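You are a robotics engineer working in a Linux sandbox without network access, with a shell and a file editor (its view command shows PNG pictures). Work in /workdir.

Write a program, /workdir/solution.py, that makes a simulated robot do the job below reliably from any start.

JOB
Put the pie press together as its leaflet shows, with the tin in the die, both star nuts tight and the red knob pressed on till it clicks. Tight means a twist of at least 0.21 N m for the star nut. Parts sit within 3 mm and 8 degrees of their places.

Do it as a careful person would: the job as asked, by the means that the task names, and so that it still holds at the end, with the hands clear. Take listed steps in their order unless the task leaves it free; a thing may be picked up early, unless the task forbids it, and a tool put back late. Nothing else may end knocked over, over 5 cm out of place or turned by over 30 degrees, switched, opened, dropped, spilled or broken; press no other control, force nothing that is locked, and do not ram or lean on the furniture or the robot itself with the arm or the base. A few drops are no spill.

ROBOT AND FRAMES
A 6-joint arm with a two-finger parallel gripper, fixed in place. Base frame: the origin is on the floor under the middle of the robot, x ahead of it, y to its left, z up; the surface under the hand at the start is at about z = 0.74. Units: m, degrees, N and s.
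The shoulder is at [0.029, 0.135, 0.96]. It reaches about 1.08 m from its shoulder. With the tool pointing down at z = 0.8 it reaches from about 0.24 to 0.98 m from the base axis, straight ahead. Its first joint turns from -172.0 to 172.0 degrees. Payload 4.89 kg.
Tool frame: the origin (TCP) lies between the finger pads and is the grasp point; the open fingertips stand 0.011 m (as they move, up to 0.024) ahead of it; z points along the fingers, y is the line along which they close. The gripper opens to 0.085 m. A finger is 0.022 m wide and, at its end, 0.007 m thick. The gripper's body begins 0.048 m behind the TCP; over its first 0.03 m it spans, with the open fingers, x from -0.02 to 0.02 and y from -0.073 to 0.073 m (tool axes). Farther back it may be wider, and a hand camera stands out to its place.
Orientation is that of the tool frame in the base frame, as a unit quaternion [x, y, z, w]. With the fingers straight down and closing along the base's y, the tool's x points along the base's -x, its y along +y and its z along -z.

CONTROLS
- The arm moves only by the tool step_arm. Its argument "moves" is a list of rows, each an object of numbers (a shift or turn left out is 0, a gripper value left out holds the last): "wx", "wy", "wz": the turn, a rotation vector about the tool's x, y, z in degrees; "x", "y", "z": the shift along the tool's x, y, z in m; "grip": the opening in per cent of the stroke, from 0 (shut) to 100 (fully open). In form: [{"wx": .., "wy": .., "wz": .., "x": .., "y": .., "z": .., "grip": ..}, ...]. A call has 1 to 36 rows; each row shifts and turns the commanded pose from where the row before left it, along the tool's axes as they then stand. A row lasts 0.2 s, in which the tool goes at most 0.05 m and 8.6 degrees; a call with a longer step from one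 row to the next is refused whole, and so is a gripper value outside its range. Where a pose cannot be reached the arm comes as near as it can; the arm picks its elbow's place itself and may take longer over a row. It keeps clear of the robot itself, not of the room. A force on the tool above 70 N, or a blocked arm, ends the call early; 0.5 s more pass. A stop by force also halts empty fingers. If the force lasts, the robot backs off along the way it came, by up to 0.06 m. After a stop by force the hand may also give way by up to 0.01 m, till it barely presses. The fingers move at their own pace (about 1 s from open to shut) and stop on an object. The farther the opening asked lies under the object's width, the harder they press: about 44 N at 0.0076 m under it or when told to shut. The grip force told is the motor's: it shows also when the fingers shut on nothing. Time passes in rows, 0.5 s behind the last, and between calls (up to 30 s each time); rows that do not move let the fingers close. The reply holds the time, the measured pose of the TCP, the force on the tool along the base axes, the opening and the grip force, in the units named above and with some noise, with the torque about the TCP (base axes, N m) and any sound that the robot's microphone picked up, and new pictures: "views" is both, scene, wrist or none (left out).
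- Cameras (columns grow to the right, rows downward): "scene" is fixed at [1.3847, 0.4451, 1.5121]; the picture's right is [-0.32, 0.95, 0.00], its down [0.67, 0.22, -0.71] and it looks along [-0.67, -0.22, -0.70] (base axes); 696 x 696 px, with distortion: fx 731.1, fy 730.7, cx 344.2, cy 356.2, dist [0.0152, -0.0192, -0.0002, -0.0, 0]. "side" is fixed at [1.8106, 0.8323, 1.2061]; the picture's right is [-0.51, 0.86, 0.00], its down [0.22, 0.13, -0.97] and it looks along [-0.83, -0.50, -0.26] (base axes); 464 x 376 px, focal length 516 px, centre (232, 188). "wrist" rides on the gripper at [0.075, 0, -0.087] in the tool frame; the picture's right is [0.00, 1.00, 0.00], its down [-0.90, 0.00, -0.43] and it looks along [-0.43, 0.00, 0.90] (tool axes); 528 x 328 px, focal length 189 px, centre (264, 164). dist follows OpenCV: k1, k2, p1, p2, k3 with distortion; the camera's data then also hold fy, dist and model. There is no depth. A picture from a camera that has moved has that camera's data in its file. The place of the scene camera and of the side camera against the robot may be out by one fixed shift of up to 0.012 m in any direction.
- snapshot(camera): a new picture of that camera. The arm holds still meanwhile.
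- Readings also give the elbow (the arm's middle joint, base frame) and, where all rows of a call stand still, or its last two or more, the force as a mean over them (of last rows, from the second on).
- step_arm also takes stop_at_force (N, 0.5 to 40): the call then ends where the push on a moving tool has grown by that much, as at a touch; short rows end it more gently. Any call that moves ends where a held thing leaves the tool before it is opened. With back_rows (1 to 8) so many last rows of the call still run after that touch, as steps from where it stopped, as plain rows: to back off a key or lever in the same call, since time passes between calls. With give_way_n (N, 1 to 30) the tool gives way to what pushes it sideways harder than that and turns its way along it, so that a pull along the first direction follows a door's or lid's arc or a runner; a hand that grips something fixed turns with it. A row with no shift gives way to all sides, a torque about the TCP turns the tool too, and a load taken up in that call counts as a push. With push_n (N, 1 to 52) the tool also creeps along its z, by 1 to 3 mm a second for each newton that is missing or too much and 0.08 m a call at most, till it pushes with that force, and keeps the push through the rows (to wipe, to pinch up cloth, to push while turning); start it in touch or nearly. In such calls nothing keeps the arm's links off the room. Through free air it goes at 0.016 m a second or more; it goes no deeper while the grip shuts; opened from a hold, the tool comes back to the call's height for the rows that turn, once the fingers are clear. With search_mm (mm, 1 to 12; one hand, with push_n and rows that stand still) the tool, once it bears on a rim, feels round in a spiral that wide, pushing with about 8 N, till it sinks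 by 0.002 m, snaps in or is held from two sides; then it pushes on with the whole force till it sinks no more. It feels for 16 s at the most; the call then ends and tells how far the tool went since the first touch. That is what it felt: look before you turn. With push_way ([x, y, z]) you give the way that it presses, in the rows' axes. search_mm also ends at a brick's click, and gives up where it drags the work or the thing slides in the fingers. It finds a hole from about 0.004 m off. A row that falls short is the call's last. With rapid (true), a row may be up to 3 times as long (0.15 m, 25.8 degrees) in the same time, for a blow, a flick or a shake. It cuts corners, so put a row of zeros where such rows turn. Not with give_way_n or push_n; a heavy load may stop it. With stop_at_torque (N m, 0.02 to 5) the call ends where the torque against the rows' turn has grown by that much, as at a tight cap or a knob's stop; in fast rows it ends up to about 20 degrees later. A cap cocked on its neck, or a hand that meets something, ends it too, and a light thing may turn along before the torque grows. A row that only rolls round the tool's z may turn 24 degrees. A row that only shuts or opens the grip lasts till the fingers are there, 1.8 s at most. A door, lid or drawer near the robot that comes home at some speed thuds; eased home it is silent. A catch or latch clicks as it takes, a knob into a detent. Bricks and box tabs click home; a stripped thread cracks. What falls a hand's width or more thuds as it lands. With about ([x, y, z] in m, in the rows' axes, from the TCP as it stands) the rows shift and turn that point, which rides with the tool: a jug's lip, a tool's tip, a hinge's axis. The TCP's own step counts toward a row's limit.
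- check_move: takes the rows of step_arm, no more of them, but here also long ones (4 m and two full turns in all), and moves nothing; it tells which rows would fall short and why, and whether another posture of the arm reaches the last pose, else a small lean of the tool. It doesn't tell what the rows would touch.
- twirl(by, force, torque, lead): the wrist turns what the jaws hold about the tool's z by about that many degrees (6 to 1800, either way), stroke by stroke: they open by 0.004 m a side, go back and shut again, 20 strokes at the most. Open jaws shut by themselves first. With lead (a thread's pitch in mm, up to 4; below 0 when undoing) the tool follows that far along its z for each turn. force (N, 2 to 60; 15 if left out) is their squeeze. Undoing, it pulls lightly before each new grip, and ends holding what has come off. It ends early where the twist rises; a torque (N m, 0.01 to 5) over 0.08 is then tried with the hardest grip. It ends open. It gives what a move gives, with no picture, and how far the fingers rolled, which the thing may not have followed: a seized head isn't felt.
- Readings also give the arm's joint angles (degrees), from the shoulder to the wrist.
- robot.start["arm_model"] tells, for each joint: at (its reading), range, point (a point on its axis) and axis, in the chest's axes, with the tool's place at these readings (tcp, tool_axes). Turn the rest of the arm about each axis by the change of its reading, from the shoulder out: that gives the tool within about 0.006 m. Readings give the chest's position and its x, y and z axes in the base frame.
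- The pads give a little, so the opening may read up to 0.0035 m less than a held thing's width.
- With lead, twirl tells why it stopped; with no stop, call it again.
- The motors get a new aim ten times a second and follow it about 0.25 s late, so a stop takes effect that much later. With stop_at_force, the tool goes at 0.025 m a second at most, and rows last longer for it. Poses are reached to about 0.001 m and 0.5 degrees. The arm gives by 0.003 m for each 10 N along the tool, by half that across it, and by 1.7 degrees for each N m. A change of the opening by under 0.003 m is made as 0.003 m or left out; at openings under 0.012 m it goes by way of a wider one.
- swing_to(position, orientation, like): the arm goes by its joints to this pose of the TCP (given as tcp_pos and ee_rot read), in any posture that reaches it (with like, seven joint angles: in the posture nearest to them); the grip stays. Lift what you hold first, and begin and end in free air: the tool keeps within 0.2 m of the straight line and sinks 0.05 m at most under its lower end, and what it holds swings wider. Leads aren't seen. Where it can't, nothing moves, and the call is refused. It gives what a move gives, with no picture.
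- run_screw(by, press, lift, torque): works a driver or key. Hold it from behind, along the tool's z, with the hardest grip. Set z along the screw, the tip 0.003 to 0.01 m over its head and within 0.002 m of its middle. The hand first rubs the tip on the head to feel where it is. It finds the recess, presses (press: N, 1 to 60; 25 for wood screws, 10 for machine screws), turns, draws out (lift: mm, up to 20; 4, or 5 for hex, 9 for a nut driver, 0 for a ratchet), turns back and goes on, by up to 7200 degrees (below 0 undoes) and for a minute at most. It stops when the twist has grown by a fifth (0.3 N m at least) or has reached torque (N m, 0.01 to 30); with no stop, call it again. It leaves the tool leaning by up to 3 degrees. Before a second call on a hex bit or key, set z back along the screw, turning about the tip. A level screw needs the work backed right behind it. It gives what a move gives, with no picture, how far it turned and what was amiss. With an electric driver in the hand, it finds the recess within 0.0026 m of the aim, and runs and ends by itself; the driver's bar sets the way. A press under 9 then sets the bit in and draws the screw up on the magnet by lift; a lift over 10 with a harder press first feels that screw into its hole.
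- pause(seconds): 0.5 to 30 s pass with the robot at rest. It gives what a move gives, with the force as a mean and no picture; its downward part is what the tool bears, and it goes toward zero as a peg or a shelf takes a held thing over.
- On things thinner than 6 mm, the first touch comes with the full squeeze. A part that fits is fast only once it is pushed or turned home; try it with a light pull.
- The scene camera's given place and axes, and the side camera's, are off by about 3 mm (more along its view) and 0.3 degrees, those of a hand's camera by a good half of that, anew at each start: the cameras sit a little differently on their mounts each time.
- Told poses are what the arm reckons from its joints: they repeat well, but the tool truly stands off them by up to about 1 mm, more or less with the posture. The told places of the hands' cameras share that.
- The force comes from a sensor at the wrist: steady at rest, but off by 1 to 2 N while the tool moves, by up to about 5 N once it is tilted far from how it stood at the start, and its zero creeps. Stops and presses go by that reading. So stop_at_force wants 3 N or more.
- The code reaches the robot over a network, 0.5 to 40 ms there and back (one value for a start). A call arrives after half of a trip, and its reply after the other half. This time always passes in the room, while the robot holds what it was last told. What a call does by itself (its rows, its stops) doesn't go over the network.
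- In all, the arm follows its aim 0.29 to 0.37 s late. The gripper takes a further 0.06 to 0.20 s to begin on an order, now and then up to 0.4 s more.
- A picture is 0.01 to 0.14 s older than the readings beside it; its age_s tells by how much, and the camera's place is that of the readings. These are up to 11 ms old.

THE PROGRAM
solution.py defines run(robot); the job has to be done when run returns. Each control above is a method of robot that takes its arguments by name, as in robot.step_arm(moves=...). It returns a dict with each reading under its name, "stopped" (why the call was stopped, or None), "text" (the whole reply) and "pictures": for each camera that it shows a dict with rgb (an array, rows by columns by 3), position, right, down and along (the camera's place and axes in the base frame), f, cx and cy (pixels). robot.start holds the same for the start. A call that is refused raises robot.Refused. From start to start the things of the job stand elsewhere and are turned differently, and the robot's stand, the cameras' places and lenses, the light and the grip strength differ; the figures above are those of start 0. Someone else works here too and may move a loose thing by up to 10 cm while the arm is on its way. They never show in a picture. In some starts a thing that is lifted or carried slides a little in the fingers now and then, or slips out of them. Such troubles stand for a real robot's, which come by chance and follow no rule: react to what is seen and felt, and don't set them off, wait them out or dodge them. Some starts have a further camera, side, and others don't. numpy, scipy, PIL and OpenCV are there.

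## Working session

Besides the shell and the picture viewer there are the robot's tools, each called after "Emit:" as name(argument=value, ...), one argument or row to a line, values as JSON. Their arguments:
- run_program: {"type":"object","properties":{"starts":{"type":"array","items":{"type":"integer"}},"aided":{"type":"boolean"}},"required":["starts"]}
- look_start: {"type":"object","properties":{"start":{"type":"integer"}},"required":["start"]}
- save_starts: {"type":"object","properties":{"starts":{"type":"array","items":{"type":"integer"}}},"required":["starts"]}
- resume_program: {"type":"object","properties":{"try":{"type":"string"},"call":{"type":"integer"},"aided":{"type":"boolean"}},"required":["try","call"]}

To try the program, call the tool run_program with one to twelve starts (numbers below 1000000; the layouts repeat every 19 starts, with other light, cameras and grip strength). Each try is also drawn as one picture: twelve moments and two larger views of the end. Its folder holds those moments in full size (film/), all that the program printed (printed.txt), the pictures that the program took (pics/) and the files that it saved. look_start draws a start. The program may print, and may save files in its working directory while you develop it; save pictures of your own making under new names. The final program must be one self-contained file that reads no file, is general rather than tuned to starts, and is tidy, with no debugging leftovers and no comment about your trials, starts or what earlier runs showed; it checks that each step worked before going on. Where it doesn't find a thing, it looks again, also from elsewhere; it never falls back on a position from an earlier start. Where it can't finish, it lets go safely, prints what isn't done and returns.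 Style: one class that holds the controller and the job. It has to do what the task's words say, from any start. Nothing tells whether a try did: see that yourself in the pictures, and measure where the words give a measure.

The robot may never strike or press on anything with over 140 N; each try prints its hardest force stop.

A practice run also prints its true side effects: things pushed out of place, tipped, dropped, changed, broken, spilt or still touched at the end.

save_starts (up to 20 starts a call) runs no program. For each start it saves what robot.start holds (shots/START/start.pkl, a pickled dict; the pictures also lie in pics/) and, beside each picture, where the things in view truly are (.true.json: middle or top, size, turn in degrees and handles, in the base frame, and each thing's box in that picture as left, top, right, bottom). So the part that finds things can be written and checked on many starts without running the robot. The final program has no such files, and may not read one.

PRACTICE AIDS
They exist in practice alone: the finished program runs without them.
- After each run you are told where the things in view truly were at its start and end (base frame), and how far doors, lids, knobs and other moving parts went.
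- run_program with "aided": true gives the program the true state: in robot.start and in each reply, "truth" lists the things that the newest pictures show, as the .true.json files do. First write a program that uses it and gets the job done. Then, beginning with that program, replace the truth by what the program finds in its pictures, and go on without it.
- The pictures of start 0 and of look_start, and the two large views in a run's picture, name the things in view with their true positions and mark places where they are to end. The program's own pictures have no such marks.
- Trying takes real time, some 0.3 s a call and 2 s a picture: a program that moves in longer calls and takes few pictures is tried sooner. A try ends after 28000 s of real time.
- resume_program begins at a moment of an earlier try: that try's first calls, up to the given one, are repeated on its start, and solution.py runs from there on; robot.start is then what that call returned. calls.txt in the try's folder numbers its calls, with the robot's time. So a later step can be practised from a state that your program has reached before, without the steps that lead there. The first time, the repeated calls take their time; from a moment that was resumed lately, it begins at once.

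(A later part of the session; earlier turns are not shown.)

Emit:
run_program(
  starts=[4,5,6,7,8,10,12,13,16,18],
  aided=true,
)

```text
start 4: the program ran to its end; ended at 657 s after 316 calls; force stops 0; side effects: none; picture: runs/013_start4/film.png
truly, at the start (base frame, m): pie press base middle [0.607, 0.157, 0.81], turned -171.0 degrees; bottom die middle [0.782, 0.173, 0.758], turned -31.0 degrees; party pie tin middle [0.871, -0.011, 0.751], turned 43.0 degrees; crimping plate middle [0.758, 0.323, 0.756], turned -180.0 degrees; top punch middle [0.435, 0.078, 0.802], turned 61.0 degrees; crosshead middle [0.466, 0.341, 0.748], turned -178.0 degrees; guide bush middle [0.441, 0.257, 0.751], turned -31.0 degrees; stop collar middle [0.514, 0.277, 0.746], turned -86.0 degrees; spacer sleeve middle [0.792, -0.018, 0.761], turned -17.0 degrees; spacer sleeve middle [0.701, 0.012, 0.761], turned -85.0 degrees; star nut middle [0.598, 0.293, 0.748], turned 42.0 degrees; star nut middle [0.593, 0.035, 0.748], turned 69.0 degrees; palm knob middle [0.52, 0.013, 0.757], turned -179.0 degrees; plate rest middle [0.758, 0.323, 0.746], turned -180.0 degrees
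truly, at the end (base frame, m): pie press base middle [0.607, 0.157, 0.81], turned -171.0 degrees; bottom die middle [0.608, 0.157, 0.777], turned -37.0 degrees; party pie tin middle [0.608, 0.156, 0.784], turned 65.0 degrees; crimping plate middle [0.607, 0.157, 0.799], turned -171.0 degrees; top punch middle [0.608, 0.157, 0.837], turned 85.0 degrees; crosshead middle [0.607, 0.157, 0.854], turned -171.0 degrees; guide bush middle [0.607, 0.157, 0.861], turned 54.0 degrees; stop collar middle [0.607, 0.157, 0.878], turned -78.0 degrees; spacer sleeve middle [0.536, 0.146, 0.825], turned -8.0 degrees; spacer sleeve middle [0.678, 0.168, 0.824], turned -62.0 degrees; star nut middle [0.536, 0.145, 0.87], turned 119.0 degrees; star nut middle [0.678, 0.168, 0.869], turned -51.0 degrees; palm knob middle [0.608, 0.157, 0.904], turned -155.0 degrees; plate rest middle [0.758, 0.323, 0.746], turned -180.0 degrees; pie press leaflet middle [0.56, -0.158, 0.873], turned 179.0 degrees; white pastry box lid flap middle [0.912, 0.235, 0.741], turned to 0.0 degrees (shut 90.0, open 0.0)
truly, parts that move: white pastry box lid flap turns from 90 (shut) to 0 (open) degrees: 0 at the start, 0 to 0 on the way, 0 at the end; white pastry box lid turns from 90 (shut) to 0 (open) degrees: 0 at the start, 0 to 0 on the way, 0 at the end; white pastry box left lid wing turns from 90 (shut) to 0 (open) degrees: 0 at the start, 0 to 0 on the way, 0 at the end; white pastry box right lid wing turns from 90 (shut) to 0 (open) degrees: 0 at the start, 0 to 0 on the way, 0 at the end

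start 5: the program ran to its end; ended at 375 s after 187 calls; force stops 0; side effects: none; picture: runs/013_start5/film.png
truly, at the start (base frame, m): pie press base middle [0.7, 0.156, 0.81], turned 178.0 degrees; bottom die middle [0.977, -0.04, 0.758], turned 63.0 degrees; party pie tin middle [0.874, -0.014, 0.751], turned 19.0 degrees; crimping plate middle [0.814, 0.275, 0.756], turned -172.0 degrees; top punch middle [0.502, 0.143, 0.802], turned 174.0 degrees; crosshead middle [0.597, 0.275, 0.748], turned -15.0 degrees; guide bush middle [0.52, -0.002, 0.751], turned 163.0 degrees; stop collar middle [0.561, 0.097, 0.746], turned 15.0 degrees; spacer sleeve middle [0.919, 0.2, 0.761], turned 8.0 degrees; spacer sleeve middle [0.879, 0.151, 0.761], turned -159.0 degrees; star nut middle [0.468, -0.052, 0.748], turned -85.0 degrees; star nut middle [0.424, 0.039, 0.748], turned 38.0 degrees; palm knob middle [0.752, 0.061, 0.757], turned 6.0 degrees; pie press leaflet middle [0.741, -0.192, 0.873], turned 180.0 degrees; plate rest middle [0.814, 0.275, 0.746], turned -172.0 degrees
truly, at the end (base frame, m): 
truly, parts that move: white pastry box lid flap turns from 90 (shut) to 0 (open) degrees: 0 at the start, 0 to 0 on the way, 0 at the end; white pastry box lid turns from 90 (shut) to 0 (open) degrees: 0 at the start, 0 to 0 on the way, 0 at the end; white pastry box left lid wing turns from 90 (shut) to 0 (open) degrees: 0 at the start, 0 to 0 on the way, 0 at the end; white pastry box right lid wing turns from 90 (shut) to 0 (open) degrees: 0 at the start, 0 to 0 on the way, 0 at the end
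Traceback (most recent call last):
  File "solution.py", line 1161, in run
    try: job.run()
         ~~~~~~~^^
  File "solution.py", line 1134, in g
    try: r = f(self, *a, **k)
             ~^^^^^^^^^^^^^^^
  File "solution.py", line 1086, in run
    part = self.fit_part(kind, along)
  File "solution.py", line 1134, in g
    try: r = f(self, *a, **k)
             ~^^^^^^^^^^^^^^^
  File "solution.py", line 1007, in fit_part
    raise RuntimeError(f'the {kind} would not go into its place')
RuntimeError: the bush would not go into its place

start 6: the program ran to its end; ended at 660 s after 316 calls; force stops 0; side effects: none; picture: runs/013_start6/film.png
truly, at the start (base frame, m): pie press base middle [0.683, 0.186, 0.81], turned -175.0 degrees; bottom die middle [0.867, 0.218, 0.758], turned -177.0 degrees; party pie tin middle [0.846, 0.056, 0.751], turned 66.0 degrees; crimping plate middle [0.795, 0.33, 0.756], turned -165.0 degrees; top punch middle [0.464, 0.187, 0.802], turned -25.0 degrees; crosshead middle [0.511, 0.33, 0.748], turned 174.0 degrees; guide bush middle [0.539, 0.215, 0.751], turned 148.0 degrees; stop collar middle [0.56, 0.393, 0.746], turned 75.0 degrees; spacer sleeve middle [0.882, 0.157, 0.761], turned -5.0 degrees; spacer sleeve middle [0.588, 0.08, 0.761], turned -83.0 degrees; star nut middle [0.448, 0.094, 0.748], turned -124.0 degrees; star nut middle [0.742, 0.036, 0.748], turned 134.0 degrees; palm knob middle [0.971, 0.039, 0.757], turned -159.0 degrees; plate rest middle [0.795, 0.33, 0.746], turned -165.0 degrees; pie press leaflet middle [0.666, -0.12, 0.873], turned -178.0 degrees
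truly, at the end (base frame, m): pie press base middle [0.683, 0.186, 0.81], turned -175.0 degrees; bottom die middle [0.683, 0.186, 0.777], turned 173.0 degrees; party pie tin middle [0.683, 0.186, 0.784], turned 70.0 degrees; crimping plate middle [0.683, 0.186, 0.799], turned -175.0 degrees; top punch middle [0.684, 0.186, 0.837], turned -20.0 degrees; crosshead middle [0.683, 0.186, 0.854], turned -176.0 degrees; guide bush middle [0.684, 0.186, 0.861], turned -105.0 degrees; stop collar middle [0.684, 0.185, 0.878], turned 92.0 degrees; spacer sleeve middle [0.755, 0.191, 0.824], turned 0.0 degrees; spacer sleeve middle [0.611, 0.181, 0.825], turned -77.0 degrees; star nut middle [0.611, 0.18, 0.87], turned -19.0 degrees; star nut middle [0.755, 0.192, 0.87], turned -48.0 degrees; palm knob middle [0.684, 0.186, 0.904], turned -139.0 degrees; plate rest middle [0.795, 0.33, 0.746], turned -165.0 degrees; pie press leaflet middle [0.666, -0.12, 0.873], turned -178.0 degrees
truly, parts that move: white pastry box lid flap turns from 90 (shut) to 0 (open) degrees: 0 at the start, 0 to 0 on the way, 0 at the end; white pastry box lid turns from 90 (shut) to 0 (open) degrees: 0 at the start, 0 to 0 on the way, 0 at the end; white pastry box left lid wing turns from 90 (shut) to 0 (open) degrees: 0 at the start, 0 to 0 on the way, 0 at the end; white pastry box right lid wing turns from 90 (shut) to 0 (open) degrees: 0 at the start, 0 to 0 on the way, 0 at the end

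start 7: the program ran to its end; ended at 781 s after 343 calls; force stops 0; side effects: none; picture: runs/013_start7/film.png
truly, at the start (base frame, m): pie press base middle [0.477, -0.617, 0.81], turned -11.0 degrees; bottom die middle [0.615, -0.756, 0.758], turned -154.0 degrees; party pie tin middle [0.654, -0.659, 0.751], turned 73.0 degrees; crimping plate middle [0.668, -0.467, 0.756], turned 167.0 degrees; top punch middle [0.255, -0.78, 0.802], turned -13.0 degrees; crosshead middle [0.307, -0.471, 0.748], turned -179.0 degrees; guide bush middle [0.277, -0.538, 0.751], turned 146.0 degrees; stop collar middle [0.528, -0.478, 0.746], turned 179.0 degrees; spacer sleeve middle [0.812, -0.713, 0.761], turned -17.0 degrees; spacer sleeve middle [0.704, -0.57, 0.761], turned -97.0 degrees; star nut middle [0.326, -0.747, 0.748], turned 61.0 degrees; star nut middle [0.529, -0.765, 0.748], turned -55.0 degrees; palm knob middle [0.256, -0.684, 0.757], turned 63.0 degrees
truly, at the end (base frame, m): pie press base middle [0.476, -0.617, 0.81], turned -10.0 degrees; bottom die middle [0.477, -0.617, 0.777], turned 134.0 degrees; party pie tin middle [0.477, -0.617, 0.784], turned 72.0 degrees; crimping plate middle [0.476, -0.617, 0.799], turned -10.0 degrees; top punch middle [0.477, -0.617, 0.837], turned 5.0 degrees; crosshead middle [0.476, -0.617, 0.854], turned 170.0 degrees; guide bush middle [0.477, -0.617, 0.861], turned 64.0 degrees; stop collar middle [0.477, -0.617, 0.878], turned 140.0 degrees; spacer sleeve middle [0.405, -0.604, 0.824], turned -47.0 degrees; spacer sleeve middle [0.547, -0.63, 0.825], turned -94.0 degrees; star nut middle [0.547, -0.63, 0.87], turned 143.0 degrees; star nut middle [0.405, -0.604, 0.869], turned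 148.0 degrees; palm knob middle [0.476, -0.617, 0.904], turned 83.0 degrees; plate rest middle [0.668, -0.467, 0.746], turned 167.0 degrees; pie press leaflet middle [0.546, -0.955, 0.873], turned -177.0 degrees
truly, parts that move: white pastry box lid flap turns from 90 (shut) to 0 (open) degrees: 0 at the start, 0 to 0 on the way, 0 at the end; white pastry box left lid wing turns from 90 (shut) to 0 (open) degrees: 0 at the start, 0 to 0 on the way, 0 at the end; white pastry box right lid wing turns from 90 (shut) to 0 (open) degrees: 0 at the start, 0 to 0 on the way, 0 at the end; white pastry box lid turns from 90 (shut) to 0 (open) degrees: 0 at the start, 0 to 0 on the way, 0 at the end

start 8: the program ran to its end; ended at 163 s after 81 calls; force stops 0; side effects: none; picture: runs/013_start8/film.png
truly, at the start (base frame, m): pie press base middle [0.713, 0.184, 0.81], turned -177.0 degrees; bottom die middle [0.999, 0.014, 0.758], turned 155.0 degrees; party pie tin middle [0.885, 0.218, 0.751], turned -158.0 degrees; crimping plate middle [0.796, 0.346, 0.756], turned -169.0 degrees; top punch middle [0.703, 0.022, 0.802], turned 3.0 degrees; crosshead middle [0.544, 0.374, 0.748], turned 171.0 degrees; guide bush middle [0.464, 0.089, 0.751], turned -57.0 degrees; stop collar middle [0.558, 0.195, 0.746], turned 84.0 degrees; spacer sleeve middle [0.559, 0.079, 0.761], turned 46.0 degrees; spacer sleeve middle [0.787, 0.068, 0.761], turned 135.0 degrees; star nut middle [0.439, 0.289, 0.748], turned -87.0 degrees; star nut middle [0.552, 0.012, 0.748], turned 146.0 degrees; palm knob middle [0.726, 0.085, 0.757], turned -73.0 degrees; pie press leaflet middle [0.653, -0.141, 0.873], turned -175.0 degrees; plate rest middle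 [0.796, 0.346, 0.746], turned -169.0 degrees
truly, at the end (base frame, m): pie press base middle [0.713, 0.184, 0.81], turned -177.0 degrees; bottom die middle [0.713, 0.185, 0.777], turned -127.0 degrees; party pie tin middle [0.713, 0.184, 0.784], turned -146.0 degrees; crimping plate middle [0.694, 0.294, 0.744], turned 156.0 degrees; top punch middle [0.703, 0.022, 0.802], turned 3.0 degrees; crosshead middle [0.544, 0.374, 0.748], turned 171.0 degrees; guide bush middle [0.464, 0.089, 0.751], turned -57.0 degrees; stop collar middle [0.558, 0.195, 0.746], turned 84.0 degrees; spacer sleeve middle [0.559, 0.079, 0.761], turned 46.0 degrees; spacer sleeve middle [0.787, 0.068, 0.761], turned 135.0 degrees; star nut middle [0.439, 0.289, 0.748], turned -87.0 degrees; star nut middle [0.552, 0.012, 0.748], turned 146.0 degrees; palm knob middle [0.726, 0.085, 0.757], turned -73.0 degrees; plate rest middle [0.804, 0.359, 0.746], turned -173.0 degrees; white pastry box lid flap middle [1.012, 0.235, 0.741], turned to 0.0 degrees (shut 90.0, open 0.0); pie press leaflet middle [0.653, -0.141, 0.873], turned -175.0 degrees
truly, parts that move: white pastry box lid flap turns from 90 (shut) to 0 (open) degrees: 0 at the start, 0 to 0 on the way, 0 at the end; white pastry box lid turns from 90 (shut) to 0 (open) degrees: 0 at the start, 0 to 0 on the way, 0 at the end; white pastry box left lid wing turns from 90 (shut) to 0 (open) degrees: 0 at the start, 0 to 0 on the way, 0 at the end; white pastry box right lid wing turns from 90 (shut) to 0 (open) degrees: 0 at the start, 0 to 0 on the way, 0 at the end
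Traceback (most recent call last):
  File "solution.py", line 1161, in run
    try: job.run()
         ~~~~~~~^^
  File "solution.py", line 1134, in g
    try: r = f(self, *a, **k)
             ~^^^^^^^^^^^^^^^
  File "solution.py", line 1086, in run
    part = self.fit_part(kind, along)
  File "solution.py", line 1134, in g
    try: r = f(self, *a, **k)
             ~^^^^^^^^^^^^^^^
  File "solution.py", line 1007, in fit_part
    raise RuntimeError(f'the {kind} would not go into its place')
RuntimeError: the plate would not go into its place

start 10: the program ran to its end; ended at 727 s after 347 calls; force stops 1, the hardest at 70 N; side effects: none; picture: runs/013_start10/film.png
truly, at the start (base frame, m): pie press base middle [0.73, 0.175, 0.81], turned 180.0 degrees; bottom die middle [0.881, 0.23, 0.758], turned 2.0 degrees; party pie tin middle [1.004, 0.12, 0.751], turned -64.0 degrees; crimping plate middle [0.842, 0.343, 0.756], turned -165.0 degrees; top punch middle [0.648, 0.083, 0.802], turned 77.0 degrees; crosshead middle [0.573, 0.36, 0.748], turned 174.0 degrees; guide bush middle [0.574, 0.045, 0.751], turned 40.0 degrees; stop collar middle [0.499, 0.187, 0.746], turned -101.0 degrees; spacer sleeve middle [0.897, 0.133, 0.761], turned 141.0 degrees; spacer sleeve middle [0.673, 0.299, 0.761], turned 72.0 degrees; star nut middle [0.597, 0.171, 0.748], turned 88.0 degrees; star nut middle [0.715, 0.076, 0.748], turned 111.0 degrees; palm knob middle [0.587, 0.261, 0.757], turned -43.0 degrees
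truly, at the end (base frame, m): pie press base middle [0.73, 0.173, 0.81], turned 180.0 degrees; bottom die middle [0.729, 0.173, 0.777], turned 113.0 degrees; party pie tin middle [0.73, 0.173, 0.784], turned 0.0 degrees; crimping plate middle [0.73, 0.173, 0.799], turned 180.0 degrees; top punch middle [0.731, 0.174, 0.837], turned 77.0 degrees; crosshead middle [0.73, 0.173, 0.854], turned 180.0 degrees; guide bush middle [0.731, 0.174, 0.861], turned -33.0 degrees; stop collar middle [0.731, 0.174, 0.878], turned 3.0 degrees; spacer sleeve middle [0.658, 0.174, 0.825], turned 142.0 degrees; spacer sleeve middle [0.802, 0.173, 0.824], turned 72.0 degrees; star nut middle [0.802, 0.173, 0.87], turned -91.0 degrees; star nut middle [0.658, 0.173, 0.87], turned 152.0 degrees; palm knob middle [0.731, 0.174, 0.904], turned -57.0 degrees; plate rest middle [0.842, 0.343, 0.746], turned -165.0 degrees; pie press leaflet middle [0.695, -0.127, 0.873], turned 180.0 degrees
truly, parts that move: white pastry box lid flap turns from 90 (shut) to 0 (open) degrees: 0 at the start, 0 to 0 on the way, 0 at the end; white pastry box lid turns from 90 (shut) to 0 (open) degrees: 0 at the start, 0 to 0 on the way, 0 at the end; white pastry box left lid wing turns from 90 (shut) to 0 (open) degrees: 0 at the start, 0 to 0 on the way, 0 at the end; white pastry box right lid wing turns from 90 (shut) to 0 (open) degrees: 0 at the start, 0 to 0 on the way, 0 at the end

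start 12: the program ran to its end; ended at 685 s after 319 calls; force stops 0; side effects: none; picture: runs/013_start12/film.png
truly, at the start (base frame, m): pie press base middle [0.64, -0.173, 0.81], turned -135.0 degrees; bottom die middle [0.73, -0.002, 0.758], turned -70.0 degrees; party pie tin middle [0.883, -0.092, 0.751], turned 63.0 degrees; crimping plate middle [0.651, 0.069, 0.756], turned -124.0 degrees; top punch middle [0.652, -0.327, 0.802], turned -71.0 degrees; crosshead middle [0.435, -0.135, 0.748], turned -147.0 degrees; guide bush middle [0.533, -0.288, 0.751], turned -80.0 degrees; stop collar middle [0.692, -0.254, 0.746], turned 104.0 degrees; spacer sleeve middle [0.782, -0.202, 0.761], turned -137.0 degrees; spacer sleeve middle [0.837, -0.13, 0.761], turned 47.0 degrees; star nut middle [0.47, -0.256, 0.748], turned -17.0 degrees; star nut middle [0.52, -0.154, 0.748], turned 1.0 degrees; palm knob middle [0.776, -0.092, 0.757], turned 14.0 degrees; plate rest middle [0.651, 0.069, 0.746], turned -124.0 degrees; white pastry box lid flap middle [0.832, 0.104, 0.741], turned to 0.0 degrees (shut 90.0, open 0.0); white pastry box right lid wing middle [0.831, 0.24, 0.741], turned to 0.0 degrees (shut 90.0, open 0.0)
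truly, at the end (base frame, m): pie press base middle [0.64, -0.173, 0.81], turned -135.0 degrees; bottom die middle [0.64, -0.173, 0.777], turned -55.0 degrees; party pie tin middle [0.641, -0.173, 0.784], turned 2.0 degrees; crimping plate middle [0.64, -0.173, 0.799], turned 45.0 degrees; top punch middle [0.641, -0.173, 0.837], turned -56.0 degrees; crosshead middle [0.64, -0.173, 0.854], turned -135.0 degrees; guide bush middle [0.641, -0.173, 0.861], turned -47.0 degrees; stop collar middle [0.641, -0.173, 0.878], turned -35.0 degrees; spacer sleeve middle [0.691, -0.123, 0.824], turned -135.0 degrees; spacer sleeve middle [0.589, -0.224, 0.825], turned 55.0 degrees; star nut middle [0.691, -0.122, 0.87], turned -126.0 degrees; star nut middle [0.589, -0.224, 0.87], turned 106.0 degrees; palm knob middle [0.641, -0.173, 0.904], turned 13.0 degrees; plate rest middle [0.651, 0.069, 0.746], turned -124.0 degrees; pie press leaflet middle [0.838, -0.435, 0.873], turned -138.0 degrees
truly, parts that move: white pastry box lid flap turns from 90 (shut) to 0 (open) degrees: 0 at the start, 0 to 0 on the way, 0 at the end; white pastry box right lid wing turns from 90 (shut) to 0 (open) degrees: 0 at the start, 0 to 0 on the way, 0 at the end; white pastry box lid turns from 90 (shut) to 0 (open) degrees: 0 at the start, 0 to 0 on the way, 0 at the end; white pastry box left lid wing turns from 90 (shut) to 0 (open) degrees: 0 at the start, 0 to 0 on the way, 0 at the end

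start 13: the program ran to its end; ended at 786 s after 350 calls; force stops 0; side effects: none; picture: runs/013_start13/film.png
truly, at the start (base frame, m): pie press base middle [0.68, 0.125, 0.81], turned 180.0 degrees; bottom die middle [0.835, 0.145, 0.758], turned -130.0 degrees; party pie tin middle [0.747, 0.002, 0.751], turned 96.0 degrees; crimping plate middle [0.805, 0.303, 0.756], turned 173.0 degrees; top punch middle [0.516, 0.17, 0.802], turned 112.0 degrees; crosshead middle [0.593, 0.301, 0.748], turned -180.0 degrees; guide bush middle [0.509, -0.04, 0.751], turned 180.0 degrees; stop collar middle [0.517, 0.046, 0.746], turned -33.0 degrees; spacer sleeve middle [0.861, 0.064, 0.761], turned 154.0 degrees; spacer sleeve middle [0.793, 0.227, 0.761], turned -86.0 degrees; star nut middle [0.605, 0.225, 0.748], turned 128.0 degrees; star nut middle [0.44, 0.115, 0.748], turned -154.0 degrees; palm knob middle [0.622, 0.002, 0.757], turned 160.0 degrees; pie press leaflet middle [0.79, -0.194, 0.873], turned -177.0 degrees
truly, at the end (base frame, m): pie press base middle [0.68, 0.125, 0.81], turned 180.0 degrees; bottom die middle [0.68, 0.126, 0.777], turned -54.0 degrees; party pie tin middle [0.68, 0.125, 0.784], turned 151.0 degrees; crimping plate middle [0.68, 0.125, 0.799], turned 180.0 degrees; top punch middle [0.681, 0.125, 0.837], turned 128.0 degrees; crosshead middle [0.68, 0.126, 0.854], turned -180.0 degrees; guide bush middle [0.681, 0.125, 0.861], turned -166.0 degrees; stop collar middle [0.681, 0.125, 0.878], turned 27.0 degrees; spacer sleeve middle [0.752, 0.126, 0.824], turned 148.0 degrees; spacer sleeve middle [0.608, 0.126, 0.825], turned -87.0 degrees; star nut middle [0.608, 0.125, 0.87], turned -152.0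 degrees; star nut middle [0.752, 0.125, 0.87], turned 62.0 degrees; palm knob middle [0.682, 0.125, 0.904], turned 171.0 degrees; plate rest middle [0.805, 0.303, 0.746], turned 173.0 degrees; pie press leaflet middle [0.79, -0.194, 0.873], turned -177.0 degrees
truly, parts that move: white pastry box lid flap turns from 90 (shut) to 0 (open) degrees: 0 at the start, 0 to 0 on the way, 0 at the end; white pastry box lid turns from 90 (shut) to 0 (open) degrees: 0 at the start, 0 to 0 on the way, 0 at the end; white pastry box left lid wing turns from 90 (shut) to 0 (open) degrees: 0 at the start, 0 to 0 on the way, 0 at the end; white pastry box right lid wing turns from 90 (shut) to 0 (open) degrees: 0 at the start, 0 to 0 on the way, 0 at the end

start 16: the program ran to its end; ended at 669 s after 316 calls; force stops 0; side effects: none; picture: runs/013_start16/film.png
truly, at the start (base frame, m): pie press base middle [0.616, 0.123, 0.81], turned -92.0 degrees; bottom die middle [0.842, 0.155, 0.758], turned -103.0 degrees; party pie tin middle [0.764, -0.012, 0.751], turned -18.0 degrees; crimping plate middle [0.723, 0.308, 0.756], turned -178.0 degrees; top punch middle [0.584, -0.04, 0.802], turned -65.0 degrees; crosshead middle [0.524, 0.286, 0.748], turned 166.0 degrees; guide bush middle [0.73, 0.187, 0.751], turned 24.0 degrees; stop collar middle [0.469, 0.084, 0.746], turned 38.0 degrees; spacer sleeve middle [0.95, -0.051, 0.761], turned 101.0 degrees; spacer sleeve middle [0.756, 0.131, 0.761], turned -93.0 degrees; star nut middle [0.504, 0.186, 0.748], turned -25.0 degrees; star nut middle [0.442, -0.021, 0.748], turned 30.0 degrees; palm knob middle [0.807, 0.081, 0.757], turned 90.0 degrees; pie press leaflet middle [0.684, -0.193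, 0.873], turned 176.0 degrees
truly, at the end (base frame, m): pie press base middle [0.616, 0.123, 0.81], turned -92.0 degrees; bottom die middle [0.616, 0.123, 0.777], turned -59.0 degrees; party pie tin middle [0.616, 0.123, 0.784], turned -50.0 degrees; crimping plate middle [0.616, 0.124, 0.799], turned 88.0 degrees; top punch middle [0.617, 0.124, 0.837], turned -52.0 degrees; crosshead middle [0.616, 0.124, 0.854], turned -92.0 degrees; guide bush middle [0.617, 0.124, 0.861], turned 71.0 degrees; stop collar middle [0.617, 0.124, 0.878], turned 81.0 degrees; spacer sleeve middle [0.614, 0.052, 0.825], turned 68.0 degrees; spacer sleeve middle [0.618, 0.195, 0.824], turned -49.0 degrees; star nut middle [0.614, 0.051, 0.87], turned 23.0 degrees; star nut middle [0.618, 0.195, 0.87], turned -70.0 degrees; palm knob middle [0.617, 0.124, 0.904], turned 88.0 degrees; plate rest middle [0.723, 0.308, 0.746], turned -178.0 degrees; pie press leaflet middle [0.684, -0.193, 0.873], turned 176.0 degrees
truly, parts that move: white pastry box lid flap turns from 90 (shut) to 0 (open) degrees: 0 at the start, 0 to 0 on the way, 0 at the end; white pastry box lid turns from 90 (shut) to 0 (open) degrees: 0 at the start, 0 to 0 on the way, 0 at the end; white pastry box right lid wing turns from 90 (shut) to 0 (open) degrees: 0 at the start, 0 to 0 on the way, 0 at the end; white pastry box left lid wing turns from 90 (shut) to 0 (open) degrees: 0 at the start, 0 to 0 on the way, 0 at the end

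start 18: the program ran to its end; ended at 687 s after 315 calls; force stops 0; side effects: none; picture: runs/013_start18/film.png
truly, at the start (base frame, m): pie press base middle [0.611, 0.106, 0.81], turned 179.0 degrees; bottom die middle [0.871, 0.157, 0.758], turned 82.0 degrees; party pie tin middle [0.947, -0.051, 0.751], turned -5.0 degrees; crimping plate middle [0.806, 0.298, 0.756], turned 166.0 degrees; top punch middle [0.794, 0.082, 0.802], turned 74.0 degrees; crosshead middle [0.506, 0.29, 0.748], turned 180.0 degrees; guide bush middle [0.525, 0.341, 0.751], turned 161.0 degrees; stop collar middle [0.559, 0.205, 0.746], turned 99.0 degrees; spacer sleeve middle [0.792, -0.009, 0.761], turned 88.0 degrees; spacer sleeve middle [0.745, 0.171, 0.761], turned 50.0 degrees; star nut middle [0.498, 0.227, 0.748], turned 70.0 degrees; star nut middle [0.437, 0.097, 0.748], turned -65.0 degrees; palm knob middle [0.475, 0.009, 0.757], turned 36.0 degrees; pie press leaflet middle [0.638, -0.166, 0.873], turned -179.0 degrees
truly, at the end (base frame, m): pie press base middle [0.611, 0.106, 0.81], turned 179.0 degrees; bottom die middle [0.611, 0.106, 0.777], turned 125.0 degrees; party pie tin middle [0.611, 0.107, 0.784], turned 70.0 degrees; crimping plate middle [0.611, 0.106, 0.799], turned 179.0 degrees; top punch middle [0.611, 0.106, 0.837], turned 73.0 degrees; crosshead middle [0.612, 0.106, 0.854], turned 179.0 degrees; guide bush middle [0.612, 0.106, 0.861], turned -19.0 degrees; stop collar middle [0.612, 0.106, 0.878], turned 144.0 degrees; spacer sleeve middle [0.54, 0.108, 0.825], turned 105.0 degrees; spacer sleeve middle [0.683, 0.104, 0.824], turned 48.0 degrees; star nut middle [0.539, 0.107, 0.87], turned 171.0 degrees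; star nut middle [0.683, 0.105, 0.87], turned 166.0 degrees; palm knob middle [0.612, 0.106, 0.904], turned 50.0 degrees; pie press leaflet middle [0.638, -0.166, 0.873], turned -179.0 degrees; plate rest middle [0.807, 0.298, 0.746], turned 166.0 degrees
truly, parts that move: white pastry box lid flap turns from 90 (shut) to 0 (open) degrees: 0 at the start, 0 to 0 on the way, 0 at the end; white pastry box left lid wing turns from 90 (shut) to 0 (open) degrees: 0 at the start, 0 to 0 on the way, 0 at the end; white pastry box lid turns from 90 (shut) to 0 (open) degrees: 0 at the start, 0 to 0 on the way, 0 at the end; white pastry box right lid wing turns from 90 (shut) to 0 (open) degrees: 0 at the start, 0 to 0 on the way, 0 at the end
```

```bash
cd /workdir; awk '/^fit_part plate/,0' runs/013_start8/log.txt | cut -c1-230 | head -90
```

```text
fit_part plate 0
 pick plate <0.0 0.0 54.8 y0.0 t0.0>
  plan_grasp plate <0.0 0.0 54.8 y0.0 t0.0>
  = <0.0 0.0 20.5 h-0.0 l0.0>
  travel <795.7 346.0 832.3 h11.1 l0.0> 0.07
   #51 t106 st10 <796.4 346.3 832.1 h11.1 l0.3> F(-1.4 -0.7 0.4) M(0.07 -0.20 0.00) w70.4 g0 
  V21 #52 <796.4 346.3 832.1 h11.0 l0.2> 
  refine plate -> (<796.1 346.2 751.8 y10.9 t0.0> 0.8353 346)
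  #53 t108 st1 <796.7 346.4 824.5 h11.1 l0.3> F(-0.6 -0.8 1.3) M(0.12 -0.13 0.01) w70.4 g0 
  #54 t111 st14,force=5 <796.4 346.1 772.9 h11.1 l0.3> F(-0.9 -0.3 0.8) M(0.05 -0.13 0.01) w70.4 g0 
  V22 #55 <796.3 346.0 772.8 h11.0 l0.2> 
  refine plate -> (<796.0 346.0 751.8 y11.0 t0.0> 0.632 263)
  #56 t114 st1 <796.3 346.0 772.9 h10.6 l0.3> F(-1.2 -0.3 1.3) M(-0.03 -0.16 0.00) w57.9 g27 
  V23 #57 <796.3 346.0 772.9 h10.5 l0.2> 
  refine plate -> (<795.9 345.9 751.8 y10.9 t0.0> 0.5947 241)
  #58 t117 st7 <796.3 346.3 832.3 h10.6 l0.3> F(-1.1 -0.6 -1.3) M(0.09 -0.18 -0.01) w57.9 g28 
 = True
 insert <0.0 0.0 54.8 y0.0 t0.0>
  travel <713.3 184.3 920.9 h2.2 l0.2>
   #59 t120 st11 <712.8 184.7 922.2 h2.4 l0.4> F(-0.8 -1.0 0.2) M(0.15 -0.10 -0.01) w51.5 g0 stopped in row 11: the held thing left the tool; the commanded pose is now the measured one
 = False
 look_for_missing [0.7128, 0.1847, 0.9222]
  travel <712.8 184.7 920.0 h4.4 l0.0> 0.085
   #60 t122 st3 <712.9 184.5 920.6 h4.5 l0.4> F(-1.1 -0.4 0.8) M(0.05 -0.16 -0.01) w85.1 g0 
  V24 #61 <712.8 184.5 920.5 h4.4 l0.3> 
  take_stock (V24)
   candidates plate -> ((0.4779 <691.4 290.2 751.8 y155.3 t0.0>) (0.1572 <775.5 -50.7 751.8 y-3.2 t0.0>) (0.1048 <824.6 575.2 751.8 y10.3 t0.0>))
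 pick plate <0.0 0.0 54.8 y0.0 t0.0>
  plan_grasp plate <0.0 0.0 54.8 y0.0 t0.0>
  = <-9.0 0.0 20.5 h180.0 l0.0>
  travel <683.2 293.9 832.3 h-24.7 l0.0> 0.07
   #62 t126 st9 <683.1 293.9 832.1 h-24.8 l0.1> F(-0.5 -0.8 0.8) M(0.14 -0.09 0.00) w70.4 g0 
  V25 #63 <682.8 293.9 831.8 h-24.9 l0.0> 
  refine plate -> (<691.1 294.8 751.8 y156.3 t0.0> 0.3246 338)
 = False
 look_for_missing [0.6828, 0.2939, 0.8318]
  travel <682.8 293.9 920.0 h14.0 l0.0> 0.085
   #64 t130 st10 <682.6 293.8 919.6 h14.3 l0.3> F(-0.8 -0.3 -0.3) M(0.03 -0.12 -0.02) w85.1 g0 
  V26 #65 <682.7 293.9 919.7 h14.1 l0.1> 
  take_stock (V26)
   candidates plate -> ((0.5238 <692.0 294.1 751.8 y155.8 t0.0>) (0.2606 <824.8 -43.3 751.8 y172.3 t0.0>) (0.1699 <1055.9 -105.3 751.8 y146.3 t0.0>))
 pick plate <0.0 0.0 54.8 y0.0 t0.0>
  plan_grasp plate <0.0 0.0 54.8 y0.0 t0.0>
  = <0.0 0.0 20.5 h180.0 l0.0>
  travel <692.0 294.1 832.3 h-24.2 l0.0> 0.07
   #66 t134 st10 <691.8 293.9 832.0 h-24.2 l0.2> F(-0.6 -0.4 1.3) M(0.08 -0.10 0.00) w70.4 g0 
  V27 #67 <691.7 293.9 832.1 h-24.3 l0.0> 
  refine plate -> (<693.8 293.8 751.8 y155.4 t0.0> 0.3019 346)
 = False
 look_for_missing [0.6917, 0.2939, 0.8321]
  travel <691.7 293.9 920.0 h13.9 l0.0> 0.085
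   #68 t138 st10 <692.0 293.9 920.1 h13.8 l0.3> F(-0.4 -0.9 0.6) M(0.13 -0.04 -0.03) w85.1 g0 
  V28 #69 <692.0 293.9 920.0 h13.7 l0.2> 
  take_stock (V28)
   candidates plate -> ((0.5024 <692.1 293.9 751.8 y155.6 t0.0>) (0.249 <824.3 -43.1 751.8 y172.6 t0.0>) (0.174 <772.6 -13.1 751.8 y168.1 t0.0>))
 pick plate <0.0 0.0 54.8 y0.0 t0.0>
  plan_grasp plate <0.0 0.0 54.8 y0.0 t0.0>
  = <0.0 0.0 20.5 h180.0 l0.0>
  travel <692.1 293.9 832.3 h-24.4 l0.0> 0.07
   #70 t142 st10 <692.7 294.2 832.4 h-24.2 l0.3> F(-1.3 0.3 0.8) M(-0.04 -0.19 0.00) w70.4 g0 
  V29 #71 <692.7 294.2 832.5 h-24.3 l0.2> 
  refine plate -> (<694.2 294.3 751.8 y155.6 t0.0> 0.3052 346)
 = False
 look_for_missing [0.6927, 0.2942, 0.8325]
  travel <692.7 294.2 920.0 h13.9 l0.0> 0.085
   #72 t146 st10 <692.9 294.0 919.7 h13.8 l0.1> F(-0.7 -1.8 0.6) M(0.23 -0.12 -0.02) w85.1 g0 
  V30 #73 <692.9 294.0 919.8 h13.7 l0.1> 
  take_stock (V30)
   candidates plate -> ((0.5125 <692.1 294.0 751.8 y155.6 t0.0>) (0.266 <824.6 -43.0 751.8 y172.7 t0.0>) (0.1965 <1065.6 -102.7 751.8 y137.8 t0.0>))
 pick plate <0.0 0.0 54.8 y0.0 t0.0>
  plan_grasp plate <0.0 0.0 54.8 y0.0 t0.0>
  = <0.0 0.0 20.5 h180.0 l0.0>
  travel <692.1 294.0 832.3 h-24.4 l0.0> 0.07
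   #74 t150 st10 <692.8 293.9 832.3 h-24.3 l0.2> F(-1.9 -0.4 1.4) M(0.05 -0.28 0.00) w70.4 g0 
  V31 #75 <692.7 293.9 832.3 h-24.4 l0.0> 
  refine plate -> (<693.9 293.8 751.8 y155.2 t0.0> 0.2984 346)
 = False
 look_for_missing [0.6927, 0.2939, 0.8323]
  travel <692.7 293.9 920.0 h13.8 l0.0> 0.085
   #76 t154 st10 <692.5 293.8 919.5 h13.7 l0.1> F(-0.4 -1.0 0.7) M(0.13 -0.07 -0.02) w85.1 g0 
  V32 #77 <692.5 293.8 919.5 h13.6 l0.0> 
  take_stock (V32)
   candidates plate -> ((0.5066 <692.1 294.0 751.8 y155.7 t0.0>) (0.2638 <824.9 -43.9 751.8 y171.5 t0.0>) (0.1554 <857.4 441.4 751.8 y12.6 t0.0>))
 pick plate <0.0 0.0 54.8 y0.0 t0.0>
  plan_grasp plate <0.0 0.0 54.8 y0.0 t0.0>
  = <0.0 0.0 20.5 h180.0 l0.0>
  travel <692.1 294.0 832.3 h-24.3 l0.0> 0.07
   #78 t159 st10 <692.0 294.6 832.0 h-24.1 l0.2> F(-0.9 -0.8 0.4) M(0.12 -0.13 -0.01) w70.4 g0 
  V33 #79 <692.0 294.5 832.0 h-24.2 l0.1> 
  refine plate -> (<693.8 293.7 751.8 y155.2 t0.0> 0.2983 346)
```

```bash
cd /workdir && awk '/^fit_part bush/,0' runs/013_start5/log.txt | cut -c1-230 | head -70
```

```text
fit_part bush 0
 pick bush <0.0 0.0 110.2 y0.0 t0.0>
  plan_grasp bush <0.0 0.0 110.2 y0.0 t0.0>
  = <0.0 -0.0 36.5 h-15.0 l0.0>
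  travel <520.0 -2.2 836.5 h-15.0 l0.0> 0.0413
   #135 t282 st13 <520.2 -1.9 836.6 h-14.9 l0.2> F(0.4 -0.1 0.4) M(-0.01 0.07 0.01) w41.6 g0 
  V51 #136 <520.0 -1.8 836.3 h-14.8 l0.2> 
  refine bush -> (<519.9 -2.2 740.0 y0.0 t0.0> 0.8427 133)
  #137 t284 st1 <520.3 -1.8 828.2 h-14.9 l0.2> F(0.7 0.1 -0.3) M(-0.03 0.12 -0.01) w41.6 g0 
  #138 t287 st13,force=5 <520.5 -1.9 776.6 h-14.9 l0.2> F(-0.1 0.1 -0.6) M(-0.02 0.03 0.02) w41.6 g0 
  V52 #139 <520.5 -1.9 776.6 h-14.8 l0.2> 
  refine bush -> (<517.4 -6.2 740.0 y0.0 t0.0> 0.1614 136)
  #140 t290 st6 <520.2 -2.0 836.3 h-14.9 l0.0> F(-0.6 0.0 -0.6) M(0.01 -0.06 -0.02) w41.6 g0 
 = False
 look_for_missing [0.5202, -0.002, 0.8363]
  travel <520.2 -2.0 920.0 h-17.2 l0.0> 0.085
   #141 t291 st6 <520.0 -1.9 919.8 h-17.0 l0.3> F(0.2 -0.1 -0.4) M(0.01 0.04 -0.01) w85.3 g0 
  V53 #142 <520.0 -1.8 919.7 h-16.9 l0.2> 
  take_stock (V53)
   candidates bush -> ((0.3623 <567.0 57.1 740.0 y0.0 t0.0>))
  travel <520.2 -2.0 920.0 h52.8 l0.0> 0.085
   #143 t295 st11 <520.0 -1.8 919.8 h52.7 l0.0> F(-0.2 -0.3 -0.4) M(0.02 -0.02 0.01) w85.3 g0 
  V54 #144 <520.0 -1.8 919.8 h52.7 l0.1> 
  take_stock (V53 V54)
   candidates bush -> ((0.7533 <567.0 57.1 740.0 y-0.0 t0.0>))
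 pick bush <0.0 0.0 110.2 y0.0 t0.0>
  plan_grasp bush <0.0 0.0 110.2 y0.0 t0.0>
  = <0.0 -0.0 36.5 h-60.0 l0.0>
  travel <567.0 57.1 836.5 h-60.0 l0.0> 0.0413
   #145 t302 st20 <567.0 56.7 836.1 h-59.9 l0.0> F(-0.6 -0.3 -0.4) M(0.05 -0.07 -0.01) w41.3 g0 
  V55 #146 <567.1 57.0 835.8 h-59.8 l0.1> 
  refine bush -> (<567.4 56.7 740.0 y-0.0 t0.0> 0.827 132)
  #147 t304 st1 <566.9 57.0 828.6 h-59.9 l0.0> F(0.5 0.0 -0.6) M(-0.02 0.09 -0.02) w41.3 g0 
  #148 t308 st14,force=5 <567.8 56.8 777.0 h-59.9 l0.0> F(0.6 0.2 0.4) M(-0.02 0.10 0.01) w41.3 g0 
  V56 #149 <567.8 56.8 777.0 h-59.8 l0.1> 
  refine bush -> (<567.5 57.1 740.0 y-0.0 t0.0> 0.7771 139)
  #150 t311 st1 <567.8 56.8 777.0 h-59.9 l0.0> F(0.3 0.1 0.2) M(-0.02 0.06 0.01) w28.4 g30 
  V57 #151 <567.8 56.8 777.0 h-59.8 l0.1> 
  refine bush -> (<567.6 57.1 740.0 y-0.0 t0.0> 0.7208 109)
  #152 t313 st6 <567.1 57.0 836.5 h-59.9 l0.0> F(0.1 -0.1 -1.9) M(-0.01 0.02 -0.02) w28.4 g30 
 = True
 insert <0.0 0.0 110.2 y0.0 t0.0>
  travel <700.1 156.0 956.0 h-1.9 l0.1>
   #153 t315 st14 <567.3 56.9 935.4 h-59.9 l0.4> F(-0.7 0.4 -0.5) M(-0.06 -0.09 -0.02) w23.5 g0 stopped in row 5: the held thing left the tool; the commanded pose is now the measured one
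 = False
 look_for_missing [0.5673, 0.0569, 0.9354]
  travel <567.3 56.9 920.0 h-8.8 l0.0> 0.085
   #154 t318 st9 <567.1 57.1 920.2 h-8.7 l0.0> F(0.3 -0.2 -0.6) M(0.03 0.04 0.02) w85.3 g0 
  V58 #155 <567.2 57.0 920.5 h-8.7 l0.1> 
  take_stock (V58)
   candidates bush -> ((0.7315 <504.2 42.3 740.0 y-0.0 t0.0>))
 pick bush <0.0 0.0 110.2 y0.0 t0.0>
  plan_grasp bush <0.0 0.0 110.2 y0.0 t0.0>
  = <0.0 -0.0 36.5 h-15.0 l0.0>
  travel <504.2 42.3 836.5 h-15.0 l0.0> 0.0413
   #156 t323 st7 <504.5 42.2 837.2 h-14.7 l0.0> F(0.2 -0.6 -0.2) M(0.06 0.05 0.01) w42.1 g0 
  V59 #157 <504.4 42.2 837.2 h-14.7 l0.1> 
  refine bush -> (<500.6 43.4 740.0 y-0.0 t0.0> 0.4562 133)
  #158 t324 st1 <500.5 43.6 828.5 h-15.2 l0.1> F(0.2 -0.3 0.1) M(0.03 0.05 0.01) w42.1 g0 
  #159 t328 st13,force=5 <500.9 43.6 776.5 h-15.2 l0.1> F(-0.4 -0.2 0.1) M(0.01 -0.05 0.02) w42.1 g0 
  V60 #160 <500.8 43.6 776.3 h-15.2 l0.1> 
  refine bush -> (<504.3 42.2 740.0 y-0.0 t0.0> 0.3778 138)
  #161 t330 st6 <500.5 43.7 836.2 h-15.2 l0.2> F(-0.3 0.2 -0.5) M(-0.04 0.00 -0.01) w42.1 g0 
 = False
 look_for_missing [0.5005, 0.0437, 0.8362]
  travel <500.5 43.7 920.0 h-12.0 l0.0> 0.085
   #162 t332 st6 <500.7 43.5 920.7 h-11.9 l0.3> F(0.7 0.0 -0.3) M(0.01 0.10 -0.01) w85.3 g0 
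  V61 #163 <500.7 43.5 920.5 h-12.0 l0.4> 
  take_stock (V61)
   candidates bush -> ((0.5568 <501.3 42.4 740.0 y-0.0 t0.0>))
```

```bash
cd /workdir && for s in 4 5 6 7 8 10 12 13 16 18; do echo "== $s"; grep -n "left the tool\|look_for_missing\|put_back\|ush_n=8\|heard\|force on the\|blocked" runs/013_start$s/log.txt | grep -v "heard: snap" | cut -c1-200 | head -12; done
```

```text
== 4
45: look_for_missing 
== 5
45: look_for_missing 
316: look_for_missing [0.5202, -0.002, 0.8363]
345:   #153 t315 st14 <567.3 56.9 935.4 h-59.9 l0.4> F(-0.7 0.4 -0.5) M(-0.06 -0.09 -0.02) w23.5 g0 stopped in row 5: the held thing left the tool; the commanded pose is now the measured one
347: look_for_missing [0.5673, 0.0569, 0.9354]
366: look_for_missing [0.5005, 0.0437, 0.8362]
385: look_for_missing [0.4988, 0.0428, 0.8366]
404: look_for_missing [0.4985, 0.0421, 0.8363]
423: look_for_missing [0.5003, 0.0438, 0.8368]
== 6
45: look_for_missing 
== 7
45: look_for_missing 
71:  #31 t76 st5,ush_n=8,h_way=(0.1709 -0.002917 0.9853),ch_mm=3.5 <477.8 -614.9 798.4 h-144.9 l9.5> F(-0.5 0.3 6.5) M(-0.06 0.14 -0.01) w59.5 g38 the tool went since the first touch: [-0.0028, 0.0004
145:  #65 t166 st5,ush_n=8,h_way=(-0.003497 0.004329 1),ch_mm=3.5 <475.0 -616.9 814.8 h172.1 l0.8> F(-1.2 0.5 4.3) M(0.30 0.06 -1.28) w58.5 g39 the tool went since the first touch: [-0.0028, 0.0, -0.0
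208: look_for_missing [0.7044, -0.5701, 0.8462]
238:  #107 t255 st5,ush_n=8,h_way=(0.5755 -0.001263 0.8178),ch_mm=3.5 <404.7 -591.9 842.0 h-86.9 l32.5> F(-0.9 -0.3 1.7) M(-0.30 -0.21 0.09) w23.1 g29 the tool went since the first touch: [-0.0012, -0
313:  #142 t331 st5,ush_n=8,h_way=(0.001699 0.001228 1),ch_mm=3.5 <478.0 -617.4 871.1 h-9.9 l0.5> F(-0.3 0.8 3.0) M(0.08 0.06 0.03) w32.0 g38 the tool went since the first touch: [0.0006, 0.0, -0.0111
345:   #156 t356 st13 <402.7 -587.7 956.5 h-91.5 l0.3> F(0.0 0.3 0.0) M(-0.04 0.00 0.01) w22.1 g0 heard: thud | stopped in row 10: the held thing left the tool; the commanded pose is now the measured 
347: look_for_missing [0.4027, -0.5877, 0.9565]
413:  #187 t422 st5,ush_n=8,h_way=(0.0003706 -0.001032 1),ch_mm=3.5 <405.9 -603.8 898.0 h-72.0 l0.6> F(-0.6 0.1 6.0) M(0.01 0.05 0.00) w30.7 g28 the tool went since the first touch: [-0.0013, -0.0013,
456:  #205 t460 st5,ush_n=8,h_way=(-0.002647 0.009444 1),ch_mm=3.5 <548.0 -630.2 898.1 h-57.5 l1.1> F(0.3 0.1 7.3) M(-0.06 0.16 0.00) w32.0 g38 the tool went since the first touch: [0.0, 0.0002, -0.00
== 8
45: look_for_missing 
137:   #59 t120 st11 <712.8 184.7 922.2 h2.4 l0.4> F(-0.8 -1.0 0.2) M(0.15 -0.10 -0.01) w51.5 g0 stopped in row 11: the held thing left the tool; the commanded pose is now the measured one
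139: look_for_missing [0.7128, 0.1847, 0.9222]
153: look_for_missing [0.6828, 0.2939, 0.8318]
167: look_for_missing [0.6917, 0.2939, 0.8321]
181: look_for_missing [0.6927, 0.2942, 0.8325]
195: look_for_missing [0.6927, 0.2939, 0.8323]
209: look_for_missing [0.692, 0.2945, 0.832]
== 10
45: look_for_missing 
71:  #31 t71 st5,ush_n=8,h_way=(-0.001899 0.002183 1),ch_mm=3.5 <728.6 173.9 798.5 h46.7 l0.6> F(-1.1 -0.5 6.1) M(-0.05 0.09 -0.01) w60.0 g28 the tool went since the first touch: [-0.002, -0.0014, 0.0
103:   #45 t94 st18 <961.2 120.9 951.0 h0.0 l9.9> F(-0.3 0.5 -0.4) M(-0.09 -0.07 -0.02) w44.5 g0 heard: thud | stopped in row 6: the held thing left the tool; the commanded pose is now the measured on
105: look_for_missing [0.9612, 0.1209, 0.951]
128: look_for_missing [0.9129, 0.0406, 0.836]
194:  #87 t173 st5,ush_n=8,h_way=(0.002253 -0.002961 1),ch_mm=3.5 <730.7 174.7 815.9 h-0.0 l0.2> F(1.1 -1.1 3.0) M(0.01 -0.04 -0.02) w57.9 g29 the tool went since the first touch: [0.001, -0.0001, -0.
195:  #88 t174 st4,force=5 <730.8 173.1 816.0 h-0.5 l0.7> F(0.3 -1.1 -1.4) M(0.02 0.05 -0.05) w58.4 g26 stops so far: 1, the hardest at 70 N | stopped in row 3: the force on the tool passed its limit 
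268:  #121 t252 st5,ush_n=8,h_way=(0.0009649 -0.0001493 1),ch_mm=3.5 <801.6 172.7 845.6 h0.7 l1.0> F(0.9 -1.9 5.3) M(-0.15 -0.07 0.02) w22.7 g21 the tool went since the first touch: [-0.0005, -0.0009,
343:  #156 t323 st5,ush_n=8,h_way=(-0.001546 -0.00237 1),ch_mm=3.5 <730.8 172.8 872.4 h-0.1 l0.6> F(0.0 -2.3 2.4) M(-0.04 0.09 -0.01) w32.0 g29 the tool went since the first touch: [0.0005, -0.0006, -
418:  #191 t392 st5,ush_n=8,h_way=(0.2575 -0.002038 0.9663),ch_mm=3.5 <799.3 177.2 897.2 h-60.0 l15.2> F(-0.3 0.6 6.2) M(-0.01 -0.04 0.03) w32.0 g28 the tool went since the first touch: [0.0011, -0.00
461:  #209 t424 st5,ush_n=8,h_way=(0.000946 0.003078 1),ch_mm=3.5 <658.4 173.4 898.6 h0.5 l0.2> F(-0.5 -1.7 5.0) M(-0.04 0.08 -0.01) w32.0 g29 the tool went since the first touch: [0.0002, -0.0006, -0
== 12
45: look_for_missing 
91: look_for_missing [0.8829, -0.0921, 0.8357]
== 13
45: look_for_missing 
96: look_for_missing [0.7461, 0.0031, 0.8363]
199:  #88 t186 st5,ush_n=8,h_way=(-0.002956 -0.0008439 1),ch_mm=3.5 <679.8 125.5 897.5 h-0.7 l0.4> F(-0.5 -0.6 6.3) M(0.14 -0.08 0.02) w12.1 g25 the tool went since the first touch: [0.0, -0.0007, -0.
201:  #90 t204 st5,ush_n=8,h_way=(-0.002956 -0.0008439 1),ch_mm=3.5 <679.5 125.9 894.4 h1.1 l0.3> F(-0.1 -0.2 6.3) M(-0.09 -0.11 -0.02) w12.1 g25 the tool went since the first touch: [-0.0001, 0.0011,
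203:  #92 t223 st5,ush_n=8,h_way=(-0.002956 -0.0008439 1),ch_mm=3.5 <678.4 125.2 892.1 h-1.0 l0.3> F(-0.2 -1.1 6.3) M(0.18 -0.06 -0.01) w12.1 g24 the tool went since the first touch: [-0.0008, -0.0012
205:  #94 t241 st5,ush_n=8,h_way=(-0.002956 -0.0008439 1),ch_mm=3.5 <677.1 124.8 890.2 h-1.0 l0.4> F(0.2 -0.2 6.2) M(0.09 -0.09 -0.03) w12.1 g25 the tool went since the first touch: [-0.0015, 0.0001, 
211: put_back 
388:  #180 t416 st5,ush_n=8,h_way=(-0.00216 0.002833 1),ch_mm=3.5 <679.6 126.9 886.0 h0.8 l0.7> F(-0.2 -0.5 5.0) M(0.05 0.03 -0.02) w29.9 g24 the tool went since the first touch: [0.0005, 0.002, -0.00
== 16
45: look_for_missing 
== 18
45: look_for_missing 
```

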